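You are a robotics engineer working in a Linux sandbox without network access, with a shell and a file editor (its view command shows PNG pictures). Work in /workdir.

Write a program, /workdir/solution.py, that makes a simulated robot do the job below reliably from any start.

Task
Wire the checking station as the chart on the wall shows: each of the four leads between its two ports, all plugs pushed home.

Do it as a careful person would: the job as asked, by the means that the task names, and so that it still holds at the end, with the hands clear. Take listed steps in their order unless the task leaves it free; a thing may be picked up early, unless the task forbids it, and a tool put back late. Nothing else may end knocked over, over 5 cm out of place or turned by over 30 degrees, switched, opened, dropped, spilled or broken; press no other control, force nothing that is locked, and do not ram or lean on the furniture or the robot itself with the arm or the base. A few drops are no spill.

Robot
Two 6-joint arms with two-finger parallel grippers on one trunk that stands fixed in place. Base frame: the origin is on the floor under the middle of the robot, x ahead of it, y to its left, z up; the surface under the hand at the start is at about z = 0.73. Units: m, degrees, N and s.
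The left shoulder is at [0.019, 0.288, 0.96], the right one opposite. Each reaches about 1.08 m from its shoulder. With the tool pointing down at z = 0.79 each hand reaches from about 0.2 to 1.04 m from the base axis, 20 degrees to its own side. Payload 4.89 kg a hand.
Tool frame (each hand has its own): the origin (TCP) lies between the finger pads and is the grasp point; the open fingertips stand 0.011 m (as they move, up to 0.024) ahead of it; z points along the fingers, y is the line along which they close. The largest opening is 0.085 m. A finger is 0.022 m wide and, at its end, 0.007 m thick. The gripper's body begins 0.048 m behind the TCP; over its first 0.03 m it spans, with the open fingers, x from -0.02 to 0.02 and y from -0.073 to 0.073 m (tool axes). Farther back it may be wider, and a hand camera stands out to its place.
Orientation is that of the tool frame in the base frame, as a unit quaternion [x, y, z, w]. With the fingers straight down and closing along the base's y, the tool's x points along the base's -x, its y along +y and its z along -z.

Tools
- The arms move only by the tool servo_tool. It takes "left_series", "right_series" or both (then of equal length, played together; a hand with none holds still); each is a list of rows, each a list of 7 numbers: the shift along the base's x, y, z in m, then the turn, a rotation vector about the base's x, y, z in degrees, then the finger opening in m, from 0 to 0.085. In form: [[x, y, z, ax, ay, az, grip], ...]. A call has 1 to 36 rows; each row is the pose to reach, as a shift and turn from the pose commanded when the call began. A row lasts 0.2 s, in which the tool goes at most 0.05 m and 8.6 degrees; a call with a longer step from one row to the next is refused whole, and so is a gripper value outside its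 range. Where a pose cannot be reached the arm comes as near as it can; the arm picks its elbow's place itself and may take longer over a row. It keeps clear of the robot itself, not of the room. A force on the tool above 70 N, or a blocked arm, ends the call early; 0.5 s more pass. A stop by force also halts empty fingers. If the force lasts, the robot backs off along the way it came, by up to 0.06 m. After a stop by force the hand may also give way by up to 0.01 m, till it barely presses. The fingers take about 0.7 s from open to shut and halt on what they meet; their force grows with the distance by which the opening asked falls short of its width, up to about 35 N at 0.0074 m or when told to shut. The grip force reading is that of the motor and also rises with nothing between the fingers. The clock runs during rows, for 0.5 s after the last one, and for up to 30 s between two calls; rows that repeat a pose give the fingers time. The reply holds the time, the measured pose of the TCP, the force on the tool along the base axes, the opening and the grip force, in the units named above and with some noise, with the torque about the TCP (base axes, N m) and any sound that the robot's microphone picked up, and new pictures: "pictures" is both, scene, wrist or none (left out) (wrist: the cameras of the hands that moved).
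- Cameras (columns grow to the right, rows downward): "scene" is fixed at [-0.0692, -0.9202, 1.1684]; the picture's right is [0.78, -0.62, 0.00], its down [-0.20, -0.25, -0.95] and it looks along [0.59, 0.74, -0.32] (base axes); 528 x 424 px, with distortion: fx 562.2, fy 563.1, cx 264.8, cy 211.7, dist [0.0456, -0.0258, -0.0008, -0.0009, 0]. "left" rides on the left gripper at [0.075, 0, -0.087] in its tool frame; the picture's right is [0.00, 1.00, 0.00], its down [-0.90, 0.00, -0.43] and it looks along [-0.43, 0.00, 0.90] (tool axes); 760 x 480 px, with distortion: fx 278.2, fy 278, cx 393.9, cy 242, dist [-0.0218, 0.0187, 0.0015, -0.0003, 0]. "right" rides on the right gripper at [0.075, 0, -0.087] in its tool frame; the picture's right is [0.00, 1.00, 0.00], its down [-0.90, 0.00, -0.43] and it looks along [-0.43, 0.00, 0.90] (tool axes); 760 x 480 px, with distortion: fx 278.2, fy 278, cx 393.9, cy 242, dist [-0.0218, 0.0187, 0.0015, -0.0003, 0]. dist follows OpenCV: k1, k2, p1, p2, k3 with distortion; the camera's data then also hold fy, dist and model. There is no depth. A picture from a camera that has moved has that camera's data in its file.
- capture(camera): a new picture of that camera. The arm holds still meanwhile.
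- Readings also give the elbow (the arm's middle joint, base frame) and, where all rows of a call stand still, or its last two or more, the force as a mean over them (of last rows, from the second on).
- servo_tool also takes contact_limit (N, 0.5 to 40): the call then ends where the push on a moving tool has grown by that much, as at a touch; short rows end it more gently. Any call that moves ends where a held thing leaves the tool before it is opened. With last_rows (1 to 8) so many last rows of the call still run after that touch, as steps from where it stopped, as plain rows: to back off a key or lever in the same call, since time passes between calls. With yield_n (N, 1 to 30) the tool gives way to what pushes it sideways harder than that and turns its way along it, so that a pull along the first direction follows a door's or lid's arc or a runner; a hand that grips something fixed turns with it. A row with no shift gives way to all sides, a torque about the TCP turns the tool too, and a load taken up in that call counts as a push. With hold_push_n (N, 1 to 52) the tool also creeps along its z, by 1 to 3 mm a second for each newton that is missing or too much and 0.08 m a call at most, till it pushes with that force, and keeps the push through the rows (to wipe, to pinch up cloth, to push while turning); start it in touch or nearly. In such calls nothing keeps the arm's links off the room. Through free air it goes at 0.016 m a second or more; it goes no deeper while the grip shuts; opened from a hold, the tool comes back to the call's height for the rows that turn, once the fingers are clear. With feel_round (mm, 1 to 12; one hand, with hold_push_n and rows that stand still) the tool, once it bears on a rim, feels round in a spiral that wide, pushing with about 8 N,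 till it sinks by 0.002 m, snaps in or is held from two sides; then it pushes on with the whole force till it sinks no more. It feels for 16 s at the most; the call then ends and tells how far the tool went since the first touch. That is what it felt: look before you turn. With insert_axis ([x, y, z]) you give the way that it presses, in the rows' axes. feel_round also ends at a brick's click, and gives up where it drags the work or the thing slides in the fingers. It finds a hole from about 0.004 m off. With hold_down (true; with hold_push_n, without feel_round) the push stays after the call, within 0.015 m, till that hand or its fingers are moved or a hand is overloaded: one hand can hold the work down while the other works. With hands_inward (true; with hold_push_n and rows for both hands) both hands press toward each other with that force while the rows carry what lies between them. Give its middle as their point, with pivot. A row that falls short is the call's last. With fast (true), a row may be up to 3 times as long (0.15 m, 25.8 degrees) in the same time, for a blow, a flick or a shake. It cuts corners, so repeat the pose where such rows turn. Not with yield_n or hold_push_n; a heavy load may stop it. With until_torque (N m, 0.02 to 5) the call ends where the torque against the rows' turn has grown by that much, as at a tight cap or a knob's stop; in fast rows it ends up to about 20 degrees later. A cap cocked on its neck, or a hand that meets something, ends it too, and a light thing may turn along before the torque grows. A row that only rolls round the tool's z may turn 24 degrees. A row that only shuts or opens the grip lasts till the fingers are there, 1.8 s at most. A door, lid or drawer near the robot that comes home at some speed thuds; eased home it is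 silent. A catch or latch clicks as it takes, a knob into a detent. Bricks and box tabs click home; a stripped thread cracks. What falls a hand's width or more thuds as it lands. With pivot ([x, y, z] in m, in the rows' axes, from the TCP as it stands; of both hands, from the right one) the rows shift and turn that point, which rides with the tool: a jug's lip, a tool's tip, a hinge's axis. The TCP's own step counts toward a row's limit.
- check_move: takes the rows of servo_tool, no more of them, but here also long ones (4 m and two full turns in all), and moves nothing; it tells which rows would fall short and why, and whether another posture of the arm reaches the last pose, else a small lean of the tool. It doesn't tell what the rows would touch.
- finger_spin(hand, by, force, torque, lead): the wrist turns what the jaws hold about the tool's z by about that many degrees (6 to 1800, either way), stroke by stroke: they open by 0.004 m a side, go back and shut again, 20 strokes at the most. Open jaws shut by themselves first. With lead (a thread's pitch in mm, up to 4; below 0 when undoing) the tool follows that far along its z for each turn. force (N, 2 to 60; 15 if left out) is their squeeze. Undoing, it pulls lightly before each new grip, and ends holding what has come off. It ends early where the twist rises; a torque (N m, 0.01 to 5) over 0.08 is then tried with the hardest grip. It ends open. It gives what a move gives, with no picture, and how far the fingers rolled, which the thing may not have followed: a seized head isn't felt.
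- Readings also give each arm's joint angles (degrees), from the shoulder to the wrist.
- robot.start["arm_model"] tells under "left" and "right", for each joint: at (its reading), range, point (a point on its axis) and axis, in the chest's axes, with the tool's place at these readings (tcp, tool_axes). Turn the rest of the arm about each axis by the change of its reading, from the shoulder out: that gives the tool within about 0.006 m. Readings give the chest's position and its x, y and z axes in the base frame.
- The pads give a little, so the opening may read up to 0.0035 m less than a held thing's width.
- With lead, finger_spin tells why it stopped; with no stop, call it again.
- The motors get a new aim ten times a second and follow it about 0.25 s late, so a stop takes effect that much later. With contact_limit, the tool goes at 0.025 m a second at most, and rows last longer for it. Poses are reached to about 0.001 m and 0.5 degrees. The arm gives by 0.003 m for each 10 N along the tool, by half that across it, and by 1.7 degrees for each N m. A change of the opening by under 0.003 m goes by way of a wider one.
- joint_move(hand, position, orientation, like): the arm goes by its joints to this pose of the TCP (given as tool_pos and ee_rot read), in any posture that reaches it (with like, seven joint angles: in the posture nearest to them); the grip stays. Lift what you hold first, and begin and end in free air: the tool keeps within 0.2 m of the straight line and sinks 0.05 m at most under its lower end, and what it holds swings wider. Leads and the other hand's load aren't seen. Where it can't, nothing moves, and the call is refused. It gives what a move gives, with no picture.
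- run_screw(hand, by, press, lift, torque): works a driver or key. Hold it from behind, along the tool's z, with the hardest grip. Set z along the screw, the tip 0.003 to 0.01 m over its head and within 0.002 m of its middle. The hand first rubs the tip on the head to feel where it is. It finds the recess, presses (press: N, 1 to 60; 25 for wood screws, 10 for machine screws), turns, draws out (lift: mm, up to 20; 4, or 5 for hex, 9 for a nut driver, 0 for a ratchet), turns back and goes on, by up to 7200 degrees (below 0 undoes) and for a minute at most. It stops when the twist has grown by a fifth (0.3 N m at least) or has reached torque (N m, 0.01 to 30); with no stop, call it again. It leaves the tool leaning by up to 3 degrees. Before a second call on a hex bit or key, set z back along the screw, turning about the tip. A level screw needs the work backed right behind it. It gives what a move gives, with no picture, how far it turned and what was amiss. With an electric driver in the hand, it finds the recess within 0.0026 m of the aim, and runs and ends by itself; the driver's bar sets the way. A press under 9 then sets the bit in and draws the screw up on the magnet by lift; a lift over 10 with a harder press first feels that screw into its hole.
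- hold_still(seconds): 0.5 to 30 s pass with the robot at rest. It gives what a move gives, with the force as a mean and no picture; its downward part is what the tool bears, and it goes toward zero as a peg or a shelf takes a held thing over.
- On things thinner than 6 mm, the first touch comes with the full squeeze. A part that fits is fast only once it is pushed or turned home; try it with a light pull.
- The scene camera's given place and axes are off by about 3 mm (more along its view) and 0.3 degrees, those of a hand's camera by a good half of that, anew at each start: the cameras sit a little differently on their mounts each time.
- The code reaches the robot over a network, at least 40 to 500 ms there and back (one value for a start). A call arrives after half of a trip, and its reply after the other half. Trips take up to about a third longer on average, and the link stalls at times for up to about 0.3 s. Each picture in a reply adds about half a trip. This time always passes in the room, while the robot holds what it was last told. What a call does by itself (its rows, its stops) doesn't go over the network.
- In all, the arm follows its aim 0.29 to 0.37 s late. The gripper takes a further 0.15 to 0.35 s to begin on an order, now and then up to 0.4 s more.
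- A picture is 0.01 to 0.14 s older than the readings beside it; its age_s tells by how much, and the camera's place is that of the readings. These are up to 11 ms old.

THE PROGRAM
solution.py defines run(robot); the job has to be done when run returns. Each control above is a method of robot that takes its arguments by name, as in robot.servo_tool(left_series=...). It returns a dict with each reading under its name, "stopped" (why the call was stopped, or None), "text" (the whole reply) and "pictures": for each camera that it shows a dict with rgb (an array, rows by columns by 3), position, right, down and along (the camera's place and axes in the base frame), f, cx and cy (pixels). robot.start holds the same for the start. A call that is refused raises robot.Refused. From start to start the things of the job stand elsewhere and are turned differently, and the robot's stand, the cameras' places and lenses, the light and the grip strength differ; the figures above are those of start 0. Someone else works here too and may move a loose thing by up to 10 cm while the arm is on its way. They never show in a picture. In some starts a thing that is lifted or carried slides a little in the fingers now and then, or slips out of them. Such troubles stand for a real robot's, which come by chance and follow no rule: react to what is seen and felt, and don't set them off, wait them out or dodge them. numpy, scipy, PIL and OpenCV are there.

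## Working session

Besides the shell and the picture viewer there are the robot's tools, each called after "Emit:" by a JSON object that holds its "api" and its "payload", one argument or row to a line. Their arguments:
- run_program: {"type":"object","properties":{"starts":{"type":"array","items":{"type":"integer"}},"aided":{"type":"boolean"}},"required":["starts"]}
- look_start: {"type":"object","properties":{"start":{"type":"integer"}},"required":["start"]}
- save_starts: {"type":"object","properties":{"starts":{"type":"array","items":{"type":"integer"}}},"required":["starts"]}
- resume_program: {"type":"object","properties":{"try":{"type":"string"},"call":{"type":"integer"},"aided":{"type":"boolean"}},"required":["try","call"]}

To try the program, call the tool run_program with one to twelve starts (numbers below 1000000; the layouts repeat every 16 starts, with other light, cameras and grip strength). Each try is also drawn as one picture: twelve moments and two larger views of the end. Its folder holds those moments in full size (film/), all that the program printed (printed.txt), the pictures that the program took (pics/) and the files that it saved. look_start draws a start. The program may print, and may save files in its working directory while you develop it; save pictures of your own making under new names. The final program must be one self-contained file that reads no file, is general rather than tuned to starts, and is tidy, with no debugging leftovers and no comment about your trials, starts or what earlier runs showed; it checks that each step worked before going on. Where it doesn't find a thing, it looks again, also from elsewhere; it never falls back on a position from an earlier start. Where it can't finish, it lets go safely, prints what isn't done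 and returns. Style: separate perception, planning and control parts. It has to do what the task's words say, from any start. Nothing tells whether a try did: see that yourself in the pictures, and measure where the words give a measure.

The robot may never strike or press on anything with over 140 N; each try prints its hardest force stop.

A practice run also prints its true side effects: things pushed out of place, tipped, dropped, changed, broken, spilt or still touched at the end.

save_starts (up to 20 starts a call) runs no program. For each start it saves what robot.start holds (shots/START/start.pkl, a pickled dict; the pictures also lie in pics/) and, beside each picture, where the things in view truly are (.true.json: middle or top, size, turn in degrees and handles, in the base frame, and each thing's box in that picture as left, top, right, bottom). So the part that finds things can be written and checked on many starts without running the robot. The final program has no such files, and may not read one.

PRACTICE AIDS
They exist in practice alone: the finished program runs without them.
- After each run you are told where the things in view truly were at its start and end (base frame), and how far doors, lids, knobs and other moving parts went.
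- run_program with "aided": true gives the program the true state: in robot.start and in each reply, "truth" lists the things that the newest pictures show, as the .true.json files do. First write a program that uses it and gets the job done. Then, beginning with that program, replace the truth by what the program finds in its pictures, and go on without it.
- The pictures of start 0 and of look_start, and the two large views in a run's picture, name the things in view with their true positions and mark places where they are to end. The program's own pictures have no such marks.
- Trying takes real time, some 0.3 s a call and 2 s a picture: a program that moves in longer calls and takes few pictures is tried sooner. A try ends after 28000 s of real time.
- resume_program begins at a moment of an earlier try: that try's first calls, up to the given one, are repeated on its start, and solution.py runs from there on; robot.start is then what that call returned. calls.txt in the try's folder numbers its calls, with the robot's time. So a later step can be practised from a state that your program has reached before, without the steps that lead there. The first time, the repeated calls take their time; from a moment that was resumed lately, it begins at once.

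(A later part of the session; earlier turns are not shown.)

```bash
cd /workdir; ls; ls dev src runs | head -100; cp -r src /tmp/src_v52; cp -r src dev/src_v52; wc -l src/*; cat dev/build.sh
```

```text
__pycache__
dev
pics
runs
shots
solution.py
src
start0
dev:
ba.py
base.py
build.sh
close.py
closemap.py
collect.py
ends.py
exp.sh
exp_check.py
exp_lift.py
expbase.py
fault.py
firsts.py
firsts.sh
fitclose.py
gaps.py
held.py
hook.py
lib.py
maps.py
margins.py
model.py
mont.py
pics.py
plan.py
rebuild.py
rec.py
seat.py
seq.py
src_v5
sub.py
t2.py
t3.py
t4.py
t5.py
t6.py
tri.py
under.py
util.py

runs:
002_start0
003_start0
004_start0
005_start0
005_start2
005_start6
006_start0
007_start0
008_start0
009_start1
009_start2
009_start3
009_start4
009_start5
009_start6
010_start6
011_start1
011_start10
011_start11
011_start12
011_start13
011_start14
011_start15
011_start16
011_start5
011_start7
011_start8
011_start9
012_start17
012_start18
012_start19
012_start20
012_start23
012_start24
012_start26
012_start27
012_start28
012_start29
012_start31
012_start32
013_start33
013_start34
013_start35
013_start36
013_start39
013_start40
013_start42
013_start43
013_start44
013_start45
013_start47
013_start48
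014_start64
014_start65
014_start66
014_start67
014_start68
014_start69
  131 src/a_model.py
  382 src/b_perception.py
  598 src/c_planning.py
  501 src/d_control.py
 1612 total
#!/bin/bash
cd /workdir
if [ "$1" = final ]; then cat src/*.py > solution.py; else cat src/*.py dev/hook.py > solution.py; fi
python3 -m pyflakes solution.py 2>/dev/null; python3 -m py_compile solution.py; date
```

```bash
cd /workdir; cat src/a_model.py
```

```text
"""Wire the checking station: plug each of the four leads into the two ports that the chart names.

Lengths are in metres and angles in degrees. Unless said otherwise, places are given in the station's
frame: its origin lies on the bench under the count button's port, x points into the devices' fronts,
y along the row to the left and z up. A pose is an array (x, y, z, yaw, lean, roll).
"""
import re
from collections import namedtuple
from enum import IntEnum
from functools import lru_cache, reduce
from itertools import permutations

import cv2
import numpy as np
from scipy import ndimage
from scipy.optimize import least_squares
from scipy.spatial import cKDTree
from scipy.spatial.transform import Rotation

# ======================================================================================================
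# The equipment
# ======================================================================================================

HANDS = ("left", "right")

# The chart on the wall: each lead with its two ports, the left one first.
CHART = {
    "red": ("light panel POWER", "power unit LIGHT"),
    "blue": ("power unit VACUUM", "thread vacuum POWER"),
    "white": ("power unit COUNTER", "piece counter POWER"),
    "black": ("piece counter BUTTON", "count button OUT"),
}
LEAD_OF = {port: lead for lead, ports in CHART.items() for port in ports}

# Where along the row each port is looked for; its place is then measured.
PORT_ALONG = {
    "count button OUT": 0.0, "piece counter BUTTON": 0.102, "piece counter POWER": 0.158,
    "thread vacuum POWER": 0.270, "power unit COUNTER": 0.381, "power unit VACUUM": 0.435,
    "power unit LIGHT": 0.489, "light panel POWER": 0.590,
}
PORT_HEIGHT = 0.042
BUTTON_CAP = np.array([0.036, 0.0, 0.085])

# Boxes (x0, x1, y0, y1, z0, z1) round the devices.
DEVICES = np.array([
    [0.0, 0.072, -0.037, 0.037, 0.0, 0.071],    # count button
    [0.016, 0.056, -0.02, 0.02, 0.0, 0.094],    # its cap
    [0.0, 0.082, 0.071, 0.188, 0.0, 0.121],     # piece counter
    [0.0, 0.102, 0.219, 0.317, 0.0, 0.071],     # thread vacuum
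    [0.007, 0.095, 0.224, 0.312, 0.0, 0.175],   # its drum
    [0.008, 0.066, 0.254, 0.282, 0.0, 0.218],   # its nozzle
    [0.0, 0.092, 0.349, 0.517, 0.0, 0.072],     # power unit
    [0.0, 0.122, 0.549, 0.707, 0.0, 0.073],     # light panel
])
WALL = np.array([0.228, 1.0, -2.0, 2.0, -1.0, 2.0])
BENCH = (-0.297, 0.17, -0.28, 0.94)             # x0, x1, y0, y1

# A plug: its body's width and height, its pin's length, and half the width and height of its hole.
PlugKind = namedtuple("PlugKind", "width height pin hole")
KIND = {
    "red": PlugKind(0.013, 0.013, 0.0095, (0.0033, 0.0033)),
    "blue": PlugKind(0.013, 0.013, 0.0095, (0.0033, 0.0033)),
    "white": PlugKind(0.017, 0.011, 0.009, (0.0067, 0.003)),
    "black": PlugKind(0.013, 0.013, 0.014, (0.0023, 0.0023)),
}
HALF_BODY = 0.013      # from the middle of a plug's body to either end of it
SLEEVE_END = 0.025     # from that middle back to where the cable leaves the sleeve
BODY_END = 0.027       # from the plate to the outer end of a body that is home
CABLE_LENGTH = 0.335

# The hand's camera in the tool frame, and the angle between its view and the fingers.
CAMERA_PLACE = np.array([0.075, 0.0, -0.087])
CAMERA_PITCH = 25.5
TOOL_DOWN = np.diag([-1.0, 1.0, -1.0])

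# In the robot's base frame: where an idle hand waits, and a box round the trunk.
PARKED = {"left": np.array([0.38, 0.66, 1.08]), "right": np.array([0.38, -0.66, 1.08])}
TRUNK = np.array([[-1.0, 0.09, -0.3, 0.3, 0.0, 1.0]])


def other_hand(hand):
    return HANDS[1 - HANDS.index(hand)]


def heading(yaw):
    """The level unit vector at this yaw."""
    angle = np.radians(yaw)
    return np.stack([np.cos(angle), np.sin(angle), np.zeros_like(angle)], axis=-1)


def yaw_of(vector):
    return np.degrees(np.arctan2(vector[..., 1], vector[..., 0]))


def wrapped(angle):
    return (angle + 180.0) % 360.0 - 180.0


def attitude(pose):
    """Axes of a thing that is yawed, rolled about its heading and leant so that its nose rises."""
    pose = np.asarray(pose, float)
    angles = np.stack([pose[..., 3], pose[..., 5], -pose[..., 4]], axis=-1)
    return Rotation.from_euler("ZXY", angles, degrees=True).as_matrix()


def pose_from(position, axes):
    yaw, roll, dip = Rotation.from_matrix(axes).as_euler("ZXY", degrees=True)
    return np.array([*position, yaw, -dip, roll])


def tool_axes(pose):
    """With all angles zero the fingers point down and the camera is on the robot's side of them."""
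    return attitude(pose) @ TOOL_DOWN


def shifted(pose, by):
    return np.concatenate([pose[:3] + by, pose[3:]])


class Frame:
    """An upright frame within the robot's base frame."""

    def __init__(self, origin=(0.0, 0.0, 0.0), yaw=0.0):
        self.origin = np.array(origin, float)
        self.axes = Rotation.from_euler("z", yaw, degrees=True).as_matrix()

    def local(self, points):
        return (np.asarray(points, float) - self.origin) @ self.axes

    def base(self, points):
        return np.asarray(points, float) @ self.axes.T + self.origin
```

```bash
cd /workdir; cat src/c_planning.py
```

```text
# ======================================================================================================
# Planning
# ======================================================================================================

LEAN = 25.0            # a hand that holds a plug leans back by this much, to clear the tall devices
FINGER_REACH = 0.024   # how far the nearly shut fingers reach past the TCP
FINGER_HALF = 0.011    # half a finger's width
GRIP_AHEAD = 0.0115    # how far ahead of the TCP the middle of a gripped plug's body lies
TRAVEL_HEIGHT = 0.088  # a TCP this high carries fingers and plug over the seated plugs and their cables
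HIGH = 0.295           # a TCP this high is over everything on the bench
CARRYING_HEIGHTS = (0.0, 0.13)                      # the heights that a hand may rise to on its way, with a plug
TRAVEL_HEIGHTS = (*CARRYING_HEIGHTS, 0.2, HIGH)     # and without one
NARROW = 0.02          # the fingers' opening on the way and round a cable
TOW_LIFT = np.array([0.0, 0.0, 0.015])
NOWHERE = np.zeros((0, 2))
POSE_WEIGHTS = np.array([1, 1, 1, 0.002, 0.002, 0.002])     # to sum up how two poses differ

# A lead that hangs from the hand is laid out along this arc: the TCP's distance from the free plug, and its height.
LAYING_ARC = ((0.063, 0.44), (0.07, 0.365), (0.16, 0.32), (0.24, 0.245))

# Ways to pinch a cable, the surest first: the fingers' yaw against the cable, their lean and their opening.
PINCH_STYLES = ((0, 0, NARROW), (0, 12, NARROW), (35, 0, 0.032), (-35, 0, 0.032), (35, 12, 0.032), (-35, 12, 0.032))


def tip_depth(lean):
    """How far the lowest corner of the leaning fingers is below the TCP."""
    return FINGER_REACH * np.cos(np.radians(lean)) + FINGER_HALF * np.sin(np.radians(lean))


GRIP_HEIGHT = tip_depth(LEAN) + 0.0015


def at_height(pose, height):
    return np.array([pose[0], pose[1], height, *pose[3:]])


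def turned_near(pose, other):
    """The pose with whole turns added to its yaw so that it is nearest to the other's."""
    return np.array([*pose[:3], other[3] + wrapped(pose[3] - other[3]), *pose[4:]])


def grasp_pose(plug_pose):
    x, y, _ = plug_pose[:3] - heading(plug_pose[3]) * GRIP_AHEAD
    return np.array([x, y, GRIP_HEIGHT, wrapped(plug_pose[3]), LEAN, 0.0])


def home_pose(port):
    """The pose of a plug that is home in the port at this place."""
    return np.array([port[0] - HALF_BODY, port[1], port[2], 0.0, 0.0, 0.0])


def plugging_pose(port, lead, gap, grip_height=GRIP_HEIGHT):
    """The hand's pose that puts this far before the port the body of a plug that it gripped at this height."""
    return np.array([*(port + [-HALF_BODY - gap - GRIP_AHEAD, 0.0, grip_height - KIND[lead].height / 2]), 0, LEAN, 0])


def levelling(pose, droop):
    """The plugging pose changed to suit a plug that was gripped as it lay with its nose down by this angle."""
    middle = np.array([GRIP_AHEAD, 0.0, PORT_HEIGHT - pose[2]])
    raised = np.array([0.0, 0.0, 0.7 * HALF_BODY * np.sin(np.radians(abs(droop)))])
    return shifted(pose + [0, 0, 0, 0, droop, 0], middle - attitude([0, 0, 0, 0, droop, 0]) @ (middle + raised))


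def viewing_pose(target, distance, bearing, elevation, roll=0.0):
    """The hand's pose that points its camera at the target."""
    sight = attitude([0, 0, 0, bearing, -elevation, 0])
    axes = sight @ attitude([0, 0, 0, 0, 0, roll]) @ attitude([0, 0, 0, 0, 90 - CAMERA_PITCH, 0])
    return pose_from(target - sight[:, 0] * distance - axes @ TOOL_DOWN @ CAMERA_PLACE, axes)


def lookout_pose(along, out=-0.085):
    """A pose from which the camera sees the bench from its edge to the devices."""
    return np.array([out, along, HIGH, 0.0, -7.0, 0.0])


def checking_pose(along):
    """A pose from which the camera looks straight down on the seated plugs, the fingers away from the devices."""
    pose = np.array([-BODY_END, along, 0.225, 140.0, -15.0, 0.0])
    return shifted(pose, -tool_axes(pose) @ CAMERA_PLACE)


def between(waypoints, shift=0.02, turn=7.0):
    """Poses along straight legs through the waypoints, the first one left out."""
    poses = []
    for start, end in zip(waypoints, waypoints[1:]):
        leg = end - start
        count = int(np.ceil(max(np.linalg.norm(leg[:3]) / shift, np.abs(leg[3:]).sum() / turn, 1)))
        poses += [start + leg * k / count for k in range(1, count + 1)]
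    return np.array(poses)


@lru_cache
def hand_shape(opening):
    """Points on the outside of the hand and its camera in the tool frame."""
    half = opening / 2
    z, half_x, half_y = np.array([
        (-0.09, 0.02, 0.064), (-0.065, 0.02, 0.066), (-0.048, 0.02, half + 0.045), (-0.024, 0.018, half + 0.033),
        (-0.01, 0.012, half + 0.016), (0.01, FINGER_HALF, half + 0.014), (FINGER_REACH, FINGER_HALF, half + 0.007),
    ]).T
    rim = [(x, y) for x in (-1, 1) for y in np.linspace(-1, 1, 9)] + [(0, -1), (0, 1)]
    points = [(x * np.interp(level, z, half_x), y * np.interp(level, z, half_y), level)
              for level in np.linspace(z[0], z[-1], 16) for x, y in rim]
    points += [(0.04 * np.cos(angle), 0.04 * np.sin(angle), level)
               for level in np.linspace(-0.2, -0.088, 7) for angle in np.linspace(0, 2 * np.pi, 16, endpoint=False)]
    for x0, x1 in ((-0.06, -0.04), (0.062, 0.096)):     # the block on one side, the camera on the other
        points += [(x, y, level) for x in (x0, x1) for y in (-0.018, 0, 0.018) for level in (-0.115, -0.097, -0.079)]
    return np.array(points)


def distance_to(boxes, points):
    nearest = np.inf
    for box in boxes:
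        outside = points - np.clip(points, box[0::2], box[1::2])
        nearest = np.minimum(nearest, np.einsum("...i,...i", outside, outside))
    return np.sqrt(nearest)


def distance_to_rod(start, end, points):
    rod = end - start
    part = np.clip(((points - start) * rod).sum(axis=-1) / (rod * rod).sum(axis=-1), 0.0, 1.0)
    return np.linalg.norm(points - start - part[..., None] * rod, axis=-1)


class Arm:
    """One arm's kinematics in a frame, from the robot's own model of it."""

    def __init__(self, hand, reading, frame):
        model, self.frame = reading["arm_model"][hand], frame
        chest = np.array(reading["chest axes"], float) @ frame.axes
        origin = frame.local(reading["chest position"])
        joints = [k for k, axis in enumerate(model["axis"]) if any(axis)]
        self.axes = np.array(model["axis"], float)[joints] @ chest
        self.axes /= np.linalg.norm(self.axes, axis=1, keepdims=True)
        self.points = np.array(model["point"], float)[joints] @ chest + origin
        self.rest = np.radians(np.array(model["at"], float)[joints])
        self.limits = np.radians(np.array(model["range"], float)[joints])
        self.tcp = np.array(model["tcp"], float) @ chest + origin
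        self.tool = (np.array(model["tool_axes"], float) @ chest).T
        self.parked = np.array([*frame.local(PARKED[hand]), 0.0, 0.0, 0.0])
        self.parked_corners = self.corners(self.solve(self.parked[None])[0])[0]
        self.barred = []        # poses that the robot's own check found out of reach

    def chain(self, angles):
        """For rows of joint angles: the TCP, the tool's axes, and each joint's point and axis."""
        turn, shift = np.tile(np.eye(3), (len(angles), 1, 1)), np.zeros((len(angles), 3))
        points, axes = [], []
        for k in range(len(self.axes)):
            axes.append(turn @ self.axes[k])
            points.append(turn @ self.points[k] + shift)
            joint = Rotation.from_rotvec(axes[-1] * (angles[:, k:k + 1] - self.rest[k])).as_matrix()
            turn = joint @ turn
            shift = np.einsum("nij,nj->ni", joint, shift - points[-1]) + points[-1]
        return turn @ self.tcp + shift, turn @ self.tool, np.stack(points, axis=1), np.stack(axes, axis=1)

    def solve(self, poses):
        """Joint angles for the poses in the arm's present kind of posture, and which poses they reach."""
        goal = tool_axes(poses)
        angles = np.tile(self.rest, (len(poses), 1))
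        angles[:, -1] += np.radians(poses[:, 3]) * np.sign(self.axes[-1, 2])
        for _ in range(25):
            tcp, tool, points, axes = self.chain(angles)
            error = np.hstack([poses[:, :3] - tcp,
                               0.3 * Rotation.from_matrix(goal @ tool.transpose(0, 2, 1)).as_rotvec()])
            miss = np.linalg.norm(error, axis=1)
            if miss.max() < 3e-4:
                break
            jacobian = np.concatenate([np.cross(axes, tcp[:, None] - points), 0.3 * axes], axis=2)
            normal = jacobian @ jacobian.transpose(0, 2, 1) + 2e-4 * np.eye(6)
            step = np.linalg.solve(normal, jacobian @ error[..., None])[..., 0]
            angles += step / np.maximum(np.abs(step).max(axis=1, keepdims=True) / 0.35, 1.0)
        spare = np.radians([3, 3, 2, 3, 3, 4])
        within = (angles > self.limits[:, 0] + spare) & (angles < self.limits[:, 1] - spare)
        bent = (angles[:, 2] > np.radians(18)) & (np.abs(np.sin(angles[:, 4])) > 0.25)
        return angles, (miss < 1e-3) & within.all(axis=1) & bent

    def corners(self, angles):
        """Where the line through the links bends: base, both ends of the upper arm, elbow, three wrist joints."""
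        tcp, tool, points, axes = self.chain(angles)
        base, shoulder, elbow, first, second, _ = np.moveaxis(points, 1, 0)
        top = elbow + axes[:, 2] * ((shoulder - elbow) * axes[:, 2]).sum(axis=1, keepdims=True)
        return np.stack([base, shoulder, top, elbow, first, second, tcp - 0.242 * tool[:, :, 2]], axis=1)

    def leeway(self, poses, other):
        """The room to spare toward the robot itself and its parked other arm; below 0 where a pose is ruled out."""
        angles, reached = self.solve(poses)
        for pose in self.barred:
            reached &= np.abs(poses - pose) @ POSE_WEIGHTS > 0.06
        base, shoulder, top, elbow, first, second, third = np.moveaxis(self.corners(angles)[:, :, None], 1, 0)
        hand = poses[:, None, :3] + [[0, 0, -0.03], [0, 0, -0.09], CAMERA_PLACE] @ tool_axes(poses).transpose(0, 2, 1)
        forearm = first + (elbow - first) * np.array([0.15, 0.3, 0.5, 0.75, 1.0])[:, None]
        balls = np.hstack([hand, first, second, third, (first + second) / 2, (second + third) / 2, forearm])
        radii = np.array([0.04, 0.05, 0.025, 0.062, 0.062, 0.062, 0.045, 0.045, 0.05, 0.05, 0.05, 0.05, 0.06])
        room = np.minimum(distance_to(np.vstack([DEVICES, WALL]), balls), balls[..., 2] - 0.05) - radii
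        own = np.minimum(distance_to_rod(shoulder, top, balls), distance_to_rod(base, base - [0, 0, 0.3], balls))
        trunk = distance_to(TRUNK, self.frame.base(balls))
        idle = np.min([distance_to_rod(*other.parked_corners[k:k + 2], balls) for k in range(6)], axis=0)
        spare = np.hstack([(np.minimum(own - 0.088, trunk) - radii)[:, :8], idle - 0.09 - radii]).min(axis=1)
        return np.where(reached & (room[:, 3:].min(axis=1) > 0.006), spare, -1.0)


class Workspace:
    """What stands on the bench, and the ways by which the hands get round it."""

    def __init__(self, arms, ports):
        self.arms, self.ports = arms, ports
        self.seated = set()     # ports that hold their plugs

    def free_ports(self, lead):
        return [port for port in CHART[lead] if port not in self.seated]

    def fixtures(self):
        """Boxes round the devices and the seated plugs."""
        plugs = []
        for port in self.seated:
            y, z = self.ports[port][1:]
            half = KIND[LEAD_OF[port]].width / 2
            plugs.append([-HALF_BODY - SLEEVE_END, 0.0, y - half, y + half, z - 0.0065, z + 0.0065])
        return np.vstack([DEVICES, *plugs])

    def hand_clearance(self, poses, opening):
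        """For each pose, the hand's distance from the fixtures and the wall (0 where it is in the bench)."""
        points = poses[:, None, :3] + hand_shape(round(opening, 3)) @ tool_axes(poses).transpose(0, 2, 1)
        clearance = distance_to(np.vstack([self.fixtures(), WALL]), points).min(axis=1)
        return np.where(points[..., 2].min(axis=1) < -0.002, 0.0, clearance)

    def leeway(self, hand, poses):
        return self.arms[hand].leeway(poses, self.arms[other_hand(hand)])

    def reaches(self, hand, poses):
        """Which poses the arm reaches with its links clear of everything."""
        return self.leeway(hand, poses) > 0.0

    def passable(self, hand, waypoints, opening, margin=0.004):
        poses = between(waypoints)
        return self.hand_clearance(poses, opening).min() >= margin and self.reaches(hand, poses).all()

    def can_push(self, hand, pose, distance, opening):
        """Whether the hand can just push from this pose toward the devices."""
        ends = np.array([pose, shifted(pose, [distance, 0.0, 0.0])])
        return self.hand_clearance(ends, opening).min() > 0.002 and self.leeway(hand, ends).min() > -0.008

    def route(self, hand, start, goal, opening, heights=TRAVEL_HEIGHTS):
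        """Waypoints from the start to the goal that touch nothing, the lowest and most direct; else None."""
        if not self.reaches(hand, goal[None])[0]:
            return None
        margin = np.clip(0.9 * self.hand_clearance(np.array([start, goal]), opening).min(), 0.001, 0.012)
        for height in heights:
            up, over = at_height(start, max(start[2], height)), at_height(goal, max(goal[2], height))
            middle = (up + over) / 2
            for vias in ([], *([np.array([x, *middle[1:]])] for x in (-0.11, -0.06, -0.16)),
                         *([np.array([x, *up[1:]]), np.array([x, *over[1:]])] for x in (-0.11, -0.16)),
                         [np.array([*middle[:4], 0.0, 0.0])]):
                waypoints = [start, up, *vias, over, goal]
                waypoints = [b for a, b in zip(waypoints, waypoints[1:]) if np.abs(b - a).max() > 1e-9] or [goal]
                if self.passable(hand, [start, *waypoints], opening, margin):
                    return waypoints
        return None

    def way_down(self, hand, pose):
        """A way to just over the bench before the devices, on which a hanging lead is drawn out along the row."""
        start = np.array([min(pose[0], -0.11), *pose[1:]])
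        spans, heights = np.array([*LAYING_ARC, (0.33, 0.14), (0.36, 0.05)])[::-1].T
        spans -= np.interp(pose[2], heights, spans)
        for side in sorted((-1, 1), key=lambda side: -side * heading(pose[3])[1]):
            way = [start] + [np.array([start[0], start[1] + side * span, height, *start[3:]])
                             for span, height in zip(spans[::-1], heights[::-1]) if span > 0]
            if pose[2] > 0.15 and BENCH[2] + 0.1 < way[-1][1] < BENCH[3] - 0.1 and self.passable(hand, way, NARROW):
                return way
        return [start]

    def hands_for(self, along):
        """Both hands, first the one on whose side this place along the row lies."""
        return sorted(HANDS, key=lambda hand: abs(self.arms[hand].points[0, 1] - along))
< truncated lines 276-365 >
...heading(yaw) * far)[:2], height, yaw, LEAN, 0.0]) for far, height in LAYING_ARC]
    way.append(np.array([-0.08, port[1], 0.12, yaw / 2, LEAN, 0.0]))
    return np.array([*spot, wrapped(yaw + 180.0), 0.0, 0.0]), way


Landing = namedtuple("Landing", "port pose way awkwardness")
Pick = namedtuple("Pick", "hand plug grasp way port opening")
Pinch = namedtuple("Pinch", "length toward_plug poses opening doubt")
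TowOption = namedtuple("TowOption", "pinch goal turn effort pose course")
Tow = namedtuple("Tow", "hand lead pinch goal opening")


class Planner:
    """Chooses the next step: a plug to take to a port, or a cable to draw so that its plug can be taken.

    A lead that is dragged or pushed about catches on the others and curls. So it is lifted clear by its first
    plug and laid out afresh toward the port, with its second plug on a free spot from which that is taken next.
    """

    def __init__(self, space):
        self.space = space
        self.layout = None
        self.landings = {lead: self.landings_for(lead) for lead in CHART}
        self.missed = []        # where plugs lie that could not be gripped, carried or plugged in
        self.towed = []         # the tows that were tried
        self.fussy = True       # whether the fingers must have bare bench to come down on

    # ---- taking a plug to a port ---------------------------------------------------------------------

    def awkwardness(self, poses):
        """For each pose of a plug, how much devices, the bench's edge and reach hinder taking it (0 is best)."""
        grasps = np.array([grasp_pose(pose) for pose in poses])
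        leeway = np.max([self.space.leeway(hand, grasps) for hand in HANDS], axis=0)
        tips = poses[:, :3] + heading(poses[:, 3]) * 0.03
        return (1.0 - ramp(self.space.hand_clearance(grasps, 0.025), 0.002, 0.02)
                + 0.5 - 0.5 * ramp(distance_to(DEVICES, tips), 0.0, 0.04)
                + 2.0 * ramp(BENCH[0] - poses[:, 0], -0.085, -0.01) + 1.5 - 1.5 * ramp(leeway, 0.0, 0.035))

    def landings_for(self, lead):
        """The ways to lay a lead out toward either port, with its free plug on the side of the other port."""
        ways = [(port, *laying(self.space.ports[port], side * yaw))
                for port, side in zip(CHART[lead], (1, -1)) for yaw in np.arange(55.0, 101.0, 5.0)]
        costs = self.awkwardness(np.array([pose for _, pose, _ in ways]))
        return [Landing(*way, cost + 0.002 * abs(abs(way[1][3]) - 105.0)) for way, cost in zip(ways, costs)]

    def landing_costs(self, lead, obstacle):
        poses = np.array([landing.pose for landing in self.landings[lead]])
        return (nearness(obstacle, spine(poses), 0.015, 0.06) + 0.15 * nearness(obstacle, spine(poses, 0.25), 0.0, 0.03)
                + [landing.awkwardness for landing in self.landings[lead]])

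    def is_bare(self, bench, layer, place, yaw, along, across):
        """Whether a layer of the map shows nothing in two strips on both sides of a place on the bench."""
        a, b = np.meshgrid(np.arange(along[0], along[1], 0.0015), np.arange(across[0], across[1], 0.0015))
        worst = 0.0
        for side in (-1, 1):
            spots = place[:2] + a[..., None] * heading(yaw)[:2] + side * b[..., None] * heading(yaw + 90)[:2]
            worst = max(worst, np.sort(bench.read(layer, spots).ravel())[-12:].mean())
        return worst < 0.58 or not self.fussy

    def has_room(self, plug, play):
        """Whether the hand clears the fixtures as it comes down on the plug with this play on either side."""
        grasp = grasp_pose(plug.pose)
        descent = np.array([grasp, at_height(grasp, 0.05), at_height(grasp, TRAVEL_HEIGHT)])
        return self.space.hand_clearance(descent, KIND[plug.lead].width + 2 * play).min() > 0.004

    def opening_for(self, plug):
        """The widest opening at which the fingers come down beside the plug on nothing; else None."""
        if self.fussy and not self.layout.is_apart(plug.lead, spine(plug.pose, 0.014, 0.004)):
            return None
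        outline = np.zeros(plug.map.seen.shape, np.uint8)
        for points in plug_outline(plug.lead)[1:]:
            plug.map.fill(outline, plug.pose[:3] + points @ attitude(plug.pose).T)
        own = ndimage.distance_transform_edt(outline == 0) * plug.map.cell < 0.0045
        layer = np.where(own, plug.map.others(plug.lead) * (outline > 0), plug.map.occupied)
        for play in (0.006, 0.004):
            half = KIND[plug.lead].width / 2 + play
            if self.has_room(plug, play) and self.is_bare(plug.map, layer, plug.pose, plug.pose[3], (-0.018, 0.01),
                                                          (0.0, half + 0.009)):
                return 2 * half
        return None

    def misses(self, plug):
        return sum(np.linalg.norm(old[:2] - plug.pose[:2]) < 0.012 for old in self.missed)

    def is_promising(self, plug):
        """Whether a plug was really seen, lies on the bench and has not been missed time and again."""
        return plug.quality > 0 and plug.pose[0] > BENCH[0] and self.misses(plug) < (2 if self.fussy else 4)

    def first_ways(self, plug, grasp):
        """The best ways to lift a lead clear and lay it out toward a port, as (cost, way, port).

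        A lead that lies on top is peeled off the bench. Any other is drawn out from under, and a loose lead
        that comes along with it may drop near where it is lifted.
        """
        lead, partner, covers = plug.lead, self.layout.partner(plug), self.layout.over(plug.lead)
        top, landings = at_height(grasp, LAYING_ARC[0][1]), self.landings[lead]
        if partner:
            top[:2] += (partner.pose - plug.pose)[:2] * (-0.3 if covers else 0.75)
        top[:2] = np.clip(top[:2], [-0.2, BENCH[2] + 0.1], [-0.12, BENCH[3] - 0.1])
        costs = self.landing_costs(lead, self.layout.besides(lead)) + 0.001 * abs(grasp[3])
        if any(map(self.layout.loose_of, covers)):
            costs += [0.8 * ramp(-abs(landing.pose[1] - top[1]), -0.3, -0.15) for landing in landings]
        return [(costs[k], [top, *landings[k].way], landings[k].port) for k in np.argsort(costs)[:6]]

    def second_ways(self, plug, grasp):
        """The way to the lead's last port. A plug that is turned toward it the wrong way round curls the cable."""
        port = self.space.free_ports(plug.lead)[0]
        return [(0.01 * abs(grasp[3] - (90.0 if port == CHART[plug.lead][0] else -90.0)), [], port)]

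    def pick(self, lead):
        """The best way to take one of the lead's plugs to a port; else None."""
        ways = self.first_ways if len(self.space.free_ports(lead)) == 2 else self.second_ways
        options = []
        for plug in self.layout.loose_of(lead):
            opening = self.is_promising(plug) and self.opening_for(plug)
            if opening:
                doubt = self.misses(plug) + 0.3 * (self.awkwardness(plug.pose[None])[0]
                                                   + nearness(self.layout.besides(lead), spine(plug.pose), 0.01, 0.05))
                grasps = grasp_pose(plug.pose) + np.outer([-1, 0, 1], [0, 0, 0, 360, 0, 0])
                options += [(doubt + cost, Pick(None, plug, grasp, way, port, opening))
                            for grasp in grasps[np.abs(grasps[:, 3]) < 270] for cost, way, port in ways(plug, grasp)]
        for _, pick in sorted(options, key=lambda option: option[0]):
            hand = self.space.carrier(pick.grasp, pick.way, pick.port, pick.opening)
            if hand:
                return pick._replace(hand=hand)
        return None

    # ---- drawing a cable along the bench -------------------------------------------------------------

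    def pinches(self, plug, longest):
        """Up to ten places on a plug's cable, no farther from it than this, where the fingers can pinch it."""
        cable, bench, others = plug.cable, plug.map, plug.map.others(plug.lead)
        found = []
        for k in range(4, min(len(cable) - 4, int(longest / TRACE_STEP)), 2):
            yaw = yaw_of(cable[k - 3] - cable[k + 3])
            bend = wrapped(yaw_of(cable[k + 3] - cable[k]) - yaw_of(cable[k] - cable[k - 3]))
            if (abs(bend) > 35 or (self.fussy and not self.layout.is_apart(plug.lead, cable[k - 1:k + 2]))
                    or not self.is_bare(bench, bench.occupied, cable[k], yaw, (-0.014, 0.014), (0.008, 0.02))
                    or not self.is_bare(bench, others, cable[k], yaw, (-0.014, 0.014), (0.0, 0.008))):
                continue
            for rank, (askew, lean, opening) in enumerate(PINCH_STYLES):
                poses = np.array([[*cable[k], tip_depth(lean) + 0.0008, hand_yaw, lean, 0.0] for hand_yaw in
                                  sorted(wrapped(yaw + askew + np.array([0.0, 180.0])), key=abs)])
                poses = poses[self.space.hand_clearance(poses, opening) > 0.0045]
                if len(poses):
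                    found.append(Pinch(k * TRACE_STEP, yaw, poses, opening, 0.06 * rank))
                    break
        return [found[k] for k in np.unique(np.linspace(0, len(found) - 1, min(len(found), 10)).astype(int))]

    def tow_options(self, plug):
        """The tows that move a plug, keep a free lead off the bench's edge and do not draw a plugged one taut."""
        anchor, partner = self.layout.anchor(plug.lead), self.layout.partner(plug)
        ways = heading(np.arange(0.0, 360.0, 22.5))[:, :2]
        shifts = np.vstack([ways * distance for distance in (0.04, 0.06, 0.08, 0.1, 0.13, 0.16, 0.2)])
        corner = [BENCH[0] + (0.08 if anchor is None else 0.02), BENCH[2] + 0.08]
        options = []
        for pinch in self.pinches(plug, CABLE_LENGTH - (0.0 if anchor is None else 0.14)):
            goals, rest = pinch.poses[0, :2] + shifts, CABLE_LENGTH - pinch.length
            poses, drawn = trailed(plug.pose, pinch.length, goals)
            turns = wrapped(yaw_of(poses[:, :2] - goals) - pinch.toward_plug) * (1 - ramp(pinch.length, 0.05, 0.11))
            efforts = pinch.doubt + 1.5 * pinch.length + 2.2 * np.linalg.norm(shifts, axis=1) + 0.003 * np.abs(turns)
            for end in filter(None, (plug, partner)):      # an end that the cable is pushed at goes astray
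                before = np.linalg.norm(pinch.poses[0, :2] - end.pose[:2])
                efforts += 6.0 * np.maximum(before - np.linalg.norm(goals - end.pose[:2], axis=1) - 0.01, 0.0)
            allowed = (drawn > 0.025) & ((goals > corner) & (goals < [-0.06, BENCH[3] - 0.08])).all(axis=1)
            if anchor is not None:      # a cable that is left too slack springs back
                slack = rest - np.linalg.norm(goals - anchor, axis=1)
                efforts += 4.0 * np.maximum(slack - 0.065, 0.0)
                allowed &= slack > 0.04
            for old in self.towed:
                efforts += 0.5 * (np.linalg.norm(goals - old.goal[:2], axis=1) < 0.03)
            for k in np.flatnonzero(allowed):
                course = np.linspace(goals[k], poses[k, :2], 24)
                options.append(TowOption(pinch, goals[k], turns[k], efforts[k], poses[k], course))
        return options

    def tow(self, lead):
        """How to draw one of the lead's plugs by its cable till it lies handy; else None."""
        options = [option for plug in self.layout.loose_of(lead) for option in self.tow_options(plug)]
        if not options:
            return None
        others, poses = self.layout.besides(lead), np.array([option.pose for option in options])
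        costs = (self.awkwardness(poses) + nearness(others, spine(poses), 0.012, 0.04)
                 + 0.3 * nearness(others, np.array([option.course for option in options]), 0.0, 0.025)
                 + [option.effort for option in options])
        return next(filter(None, (self.feasible_tow(lead, options[k]) for k in np.argsort(costs)[:60])), None)

    def feasible_tow(self, lead, option):
        """The hand and the poses that carry out an option; else None."""
        for hand in self.space.hands_for(option.goal[1]):
            for start in option.pinch.poses:
                end = np.array([*option.goal, start[2], start[3] + option.turn, *start[4:]])
                waypoints = [at_height(start, TRAVEL_HEIGHT), start, shifted(start, TOW_LIFT), shifted(end, TOW_LIFT),
                             end, at_height(end, TRAVEL_HEIGHT)]
                if self.space.passable(hand, waypoints, option.pinch.opening):
                    return Tow(hand, lead, start, end, option.pinch.opening)
        return None

    # ---- the order of the work -----------------------------------------------------------------------

    def trouble(self, lead, cornered, later):
        """How hard a lead would be to wire while the later ones still lie about and all the rest are wired."""
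        layout, course = self.layout, self.layout.courses[lead][:, None]
        lying = np.vstack([NOWHERE, *(layout.courses[other] for other in later)])
        loops = np.vstack([NOWHERE, *(loop_between(*(self.space.ports[port][1] for port in CHART[other]))
                                      for other in CHART if other != lead and other not in later)])
        bodies = spine(np.array([plug.pose for plug in layout.loose_of(lead)]), 0.014, 0.004)
        blocked = min(1.0, *(cornered + nearness(lying, bodies, 0.014, 0.022) + nearness(loops, bodies, 0.02, 0.04)))
        covered, crowded = nearness(loops, course, 0.0, 0.03).mean(), nearness(lying, course, 0.01, 0.05).mean()
        buried = len(set(layout.over(lead)) & set(later))
        return (blocked * (1.0 + 2.0 * covered + crowded) + 0.3 * covered + 0.6 * buried
                + self.landing_costs(lead, np.vstack([lying, loops])).min())

    def order(self):
        """The leads that are begun, then the others in the order that promises the least trouble."""
        leads = [lead for lead in CHART if self.layout.loose_of(lead)]
        begun = [lead for lead in leads if self.layout.anchor(lead) is not None]
        cornered = {lead: np.array([not (self.is_promising(plug) and self.has_room(plug, 0.004))
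                                    for plug in self.layout.loose_of(lead)]) for lead in leads}
        trouble = lru_cache(lambda lead, later: self.trouble(lead, cornered[lead], later))
        return begun + list(min(permutations(lead for lead in leads if lead not in begun), key=lambda order: sum(
            trouble(lead, frozenset(order[k + 1:])) for k, lead in enumerate(order))))

    def next_step(self, layout):
        """A Pick or a Tow, or None. Only if nothing else helps, the fingers may come down close to other things."""
        self.layout, self.fussy = layout, True
        leads = self.order()
        for last_resort in (False, True):
            for lead in leads:
                self.fussy = not last_resort and sum(old.lead == lead for old in self.towed) < 3
                step = self.pick(lead) or self.tow(lead)
                if step:
                    return step
        return None
```

```bash
cd /workdir; sed -n 272,370p src/c_planning.py
```

```text
    def hands_for(self, along):
        """Both hands, first the one on whose side this place along the row lies."""
        return sorted(HANDS, key=lambda hand: abs(self.arms[hand].points[0, 1] - along))

    def carrier(self, grasp, way, port, opening):
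        """The hand that can take a plug from this grasp along a way (which may be empty) to the port; else None."""
        lead, place = LEAD_OF[port], self.ports[port]
        front, home = plugging_pose(place, lead, KIND[lead].pin + 0.012), plugging_pose(place, lead, 0.0)
        there = np.array([grasp, at_height(grasp, TRAVEL_HEIGHT), *way])
        for hand in self.hands_for((grasp[1] + place[1]) / 2):
            if (self.reaches(hand, np.vstack([there, front, home])).all() and self.passable(hand, there, opening)
                    and self.route(hand, there[-1], at_height(front, TRAVEL_HEIGHT), opening, CARRYING_HEIGHTS)):
                return hand
        return None


class Layout:
    """The leads as a survey found them."""

    def __init__(self, loose, seated):
        self.loose, self.seated = loose, seated
        self.courses = {lead: NOWHERE for lead in CHART}    # points along each lead, its plugs included
        for plug in loose + seated:
            self.courses[plug.lead] = np.vstack([self.courses[plug.lead], spine(plug.pose), plug.cable])
        self.crossings = {(plug.lead, other) for plug in loose for other in plug.map.leads_over(plug)
                          if distance_from(self.courses[other], plug.cable).min() < 0.02}

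    def loose_of(self, lead):
        return [plug for plug in self.loose if plug.lead == lead]

    def partner(self, plug):
        """The loose plug at the other end of this plug's cable, or None."""
        return next((other for other in self.loose_of(plug.lead) if other is not plug), None)

    def anchor(self, lead):
        """Where the lead's cable leaves a plug that is in its port, or None."""
        return next((plug.pose[:2] - [SLEEVE_END, 0.0] for plug in self.seated if plug.lead == lead), None)

    def over(self, lead):
        """The leads that pass over this one."""
        return [upper for lower, upper in self.crossings if lower == lead]

    def besides(self, lead):
        """Points along all the other leads."""
        return np.vstack([course for other, course in self.courses.items() if other != lead])

    def is_apart(self, lead, points):
        """Whether the other leads keep off these points, by more where they may hang in the air."""
        return all(distance_from(course, points).min() > (0.013 if self.anchor(other) is None else 0.025)
                   for other, course in self.courses.items() if other != lead)


def spine(plug_pose, back=SLEEVE_END, ahead=0.02):
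    """Points along the axis of a plug, or of each of several."""
    plug_pose = plug_pose[..., None, :]
    return plug_pose[..., :2] + np.linspace(-back, ahead, 12)[:, None] * heading(plug_pose[..., 3])[..., :2]


def distance_from(obstacle, points):
    """Each point's distance from the nearest point of the obstacle, up to 0.1."""
    return np.minimum(cKDTree(obstacle).query(points, distance_upper_bound=0.1)[0], 0.1)


def nearness(obstacle, shapes, touching, clear):
    """For each shape, given by its points: 1 if it is touching the obstacle, down to 0 if it is clear of it."""
    return 1.0 - ramp(distance_from(obstacle, shapes).min(axis=-1), touching, clear)


def trailed(plug_pose, length, goals):
    """Where a plug comes to lie when its cable, held this far from it, is drawn to each goal; how far it goes."""
    poses = np.broadcast_to(plug_pose, (len(goals), 6)).copy()
    sleeve = poses[:, :2] - heading(poses[:, 3])[:, :2] * SLEEVE_END
    lines = sleeve - goals
    drawn = np.maximum(np.linalg.norm(lines, axis=1) - 0.95 * length, 0.0)
    askew = np.radians(wrapped(poses[:, 3] - yaw_of(lines)))
    yaws = yaw_of(lines) + np.degrees(2 * np.arctan(np.tan(askew / 2) * np.exp(-drawn / 0.035)))
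    poses[:, :2] = sleeve + (heading(yaws) * SLEEVE_END - heading(yaw_of(lines)) * drawn[:, None])[:, :2]
    poses[:, 3] = wrapped(yaws)
    return poses, drawn


def loop_between(left, right):
    """Points all over the place that a lead takes up once it is plugged in at these places along the row."""
    depth = HALF_BODY + SLEEVE_END + 0.87 * np.sqrt(CABLE_LENGTH ** 2 - (left - right) ** 2) / 2
    out, across = np.mgrid[0:1:30j, -1:1:31j]
    points = np.stack([-out * depth, (left + right + across * (left - right)) / 2], axis=-1)
    return points[out ** 3 + across ** 2 <= 1]


def laying(port, yaw):
    """Where the free plug comes to lie when a hanging lead is laid out at this yaw toward a port; the hand's way."""
    spot = np.array([-0.11, port[1], 0.0]) - heading(yaw) * 0.275
    way = [np.array([*(spot + heading(yaw) * far)[:2], height, yaw, LEAN, 0.0]) for far, height in LAYING_ARC]
    way.append(np.array([-0.08, port[1], 0.12, yaw / 2, LEAN, 0.0]))
    return np.array([*spot, wrapped(yaw + 180.0), 0.0, 0.0]), way


Landing = namedtuple("Landing", "port pose way awkwardness")
```

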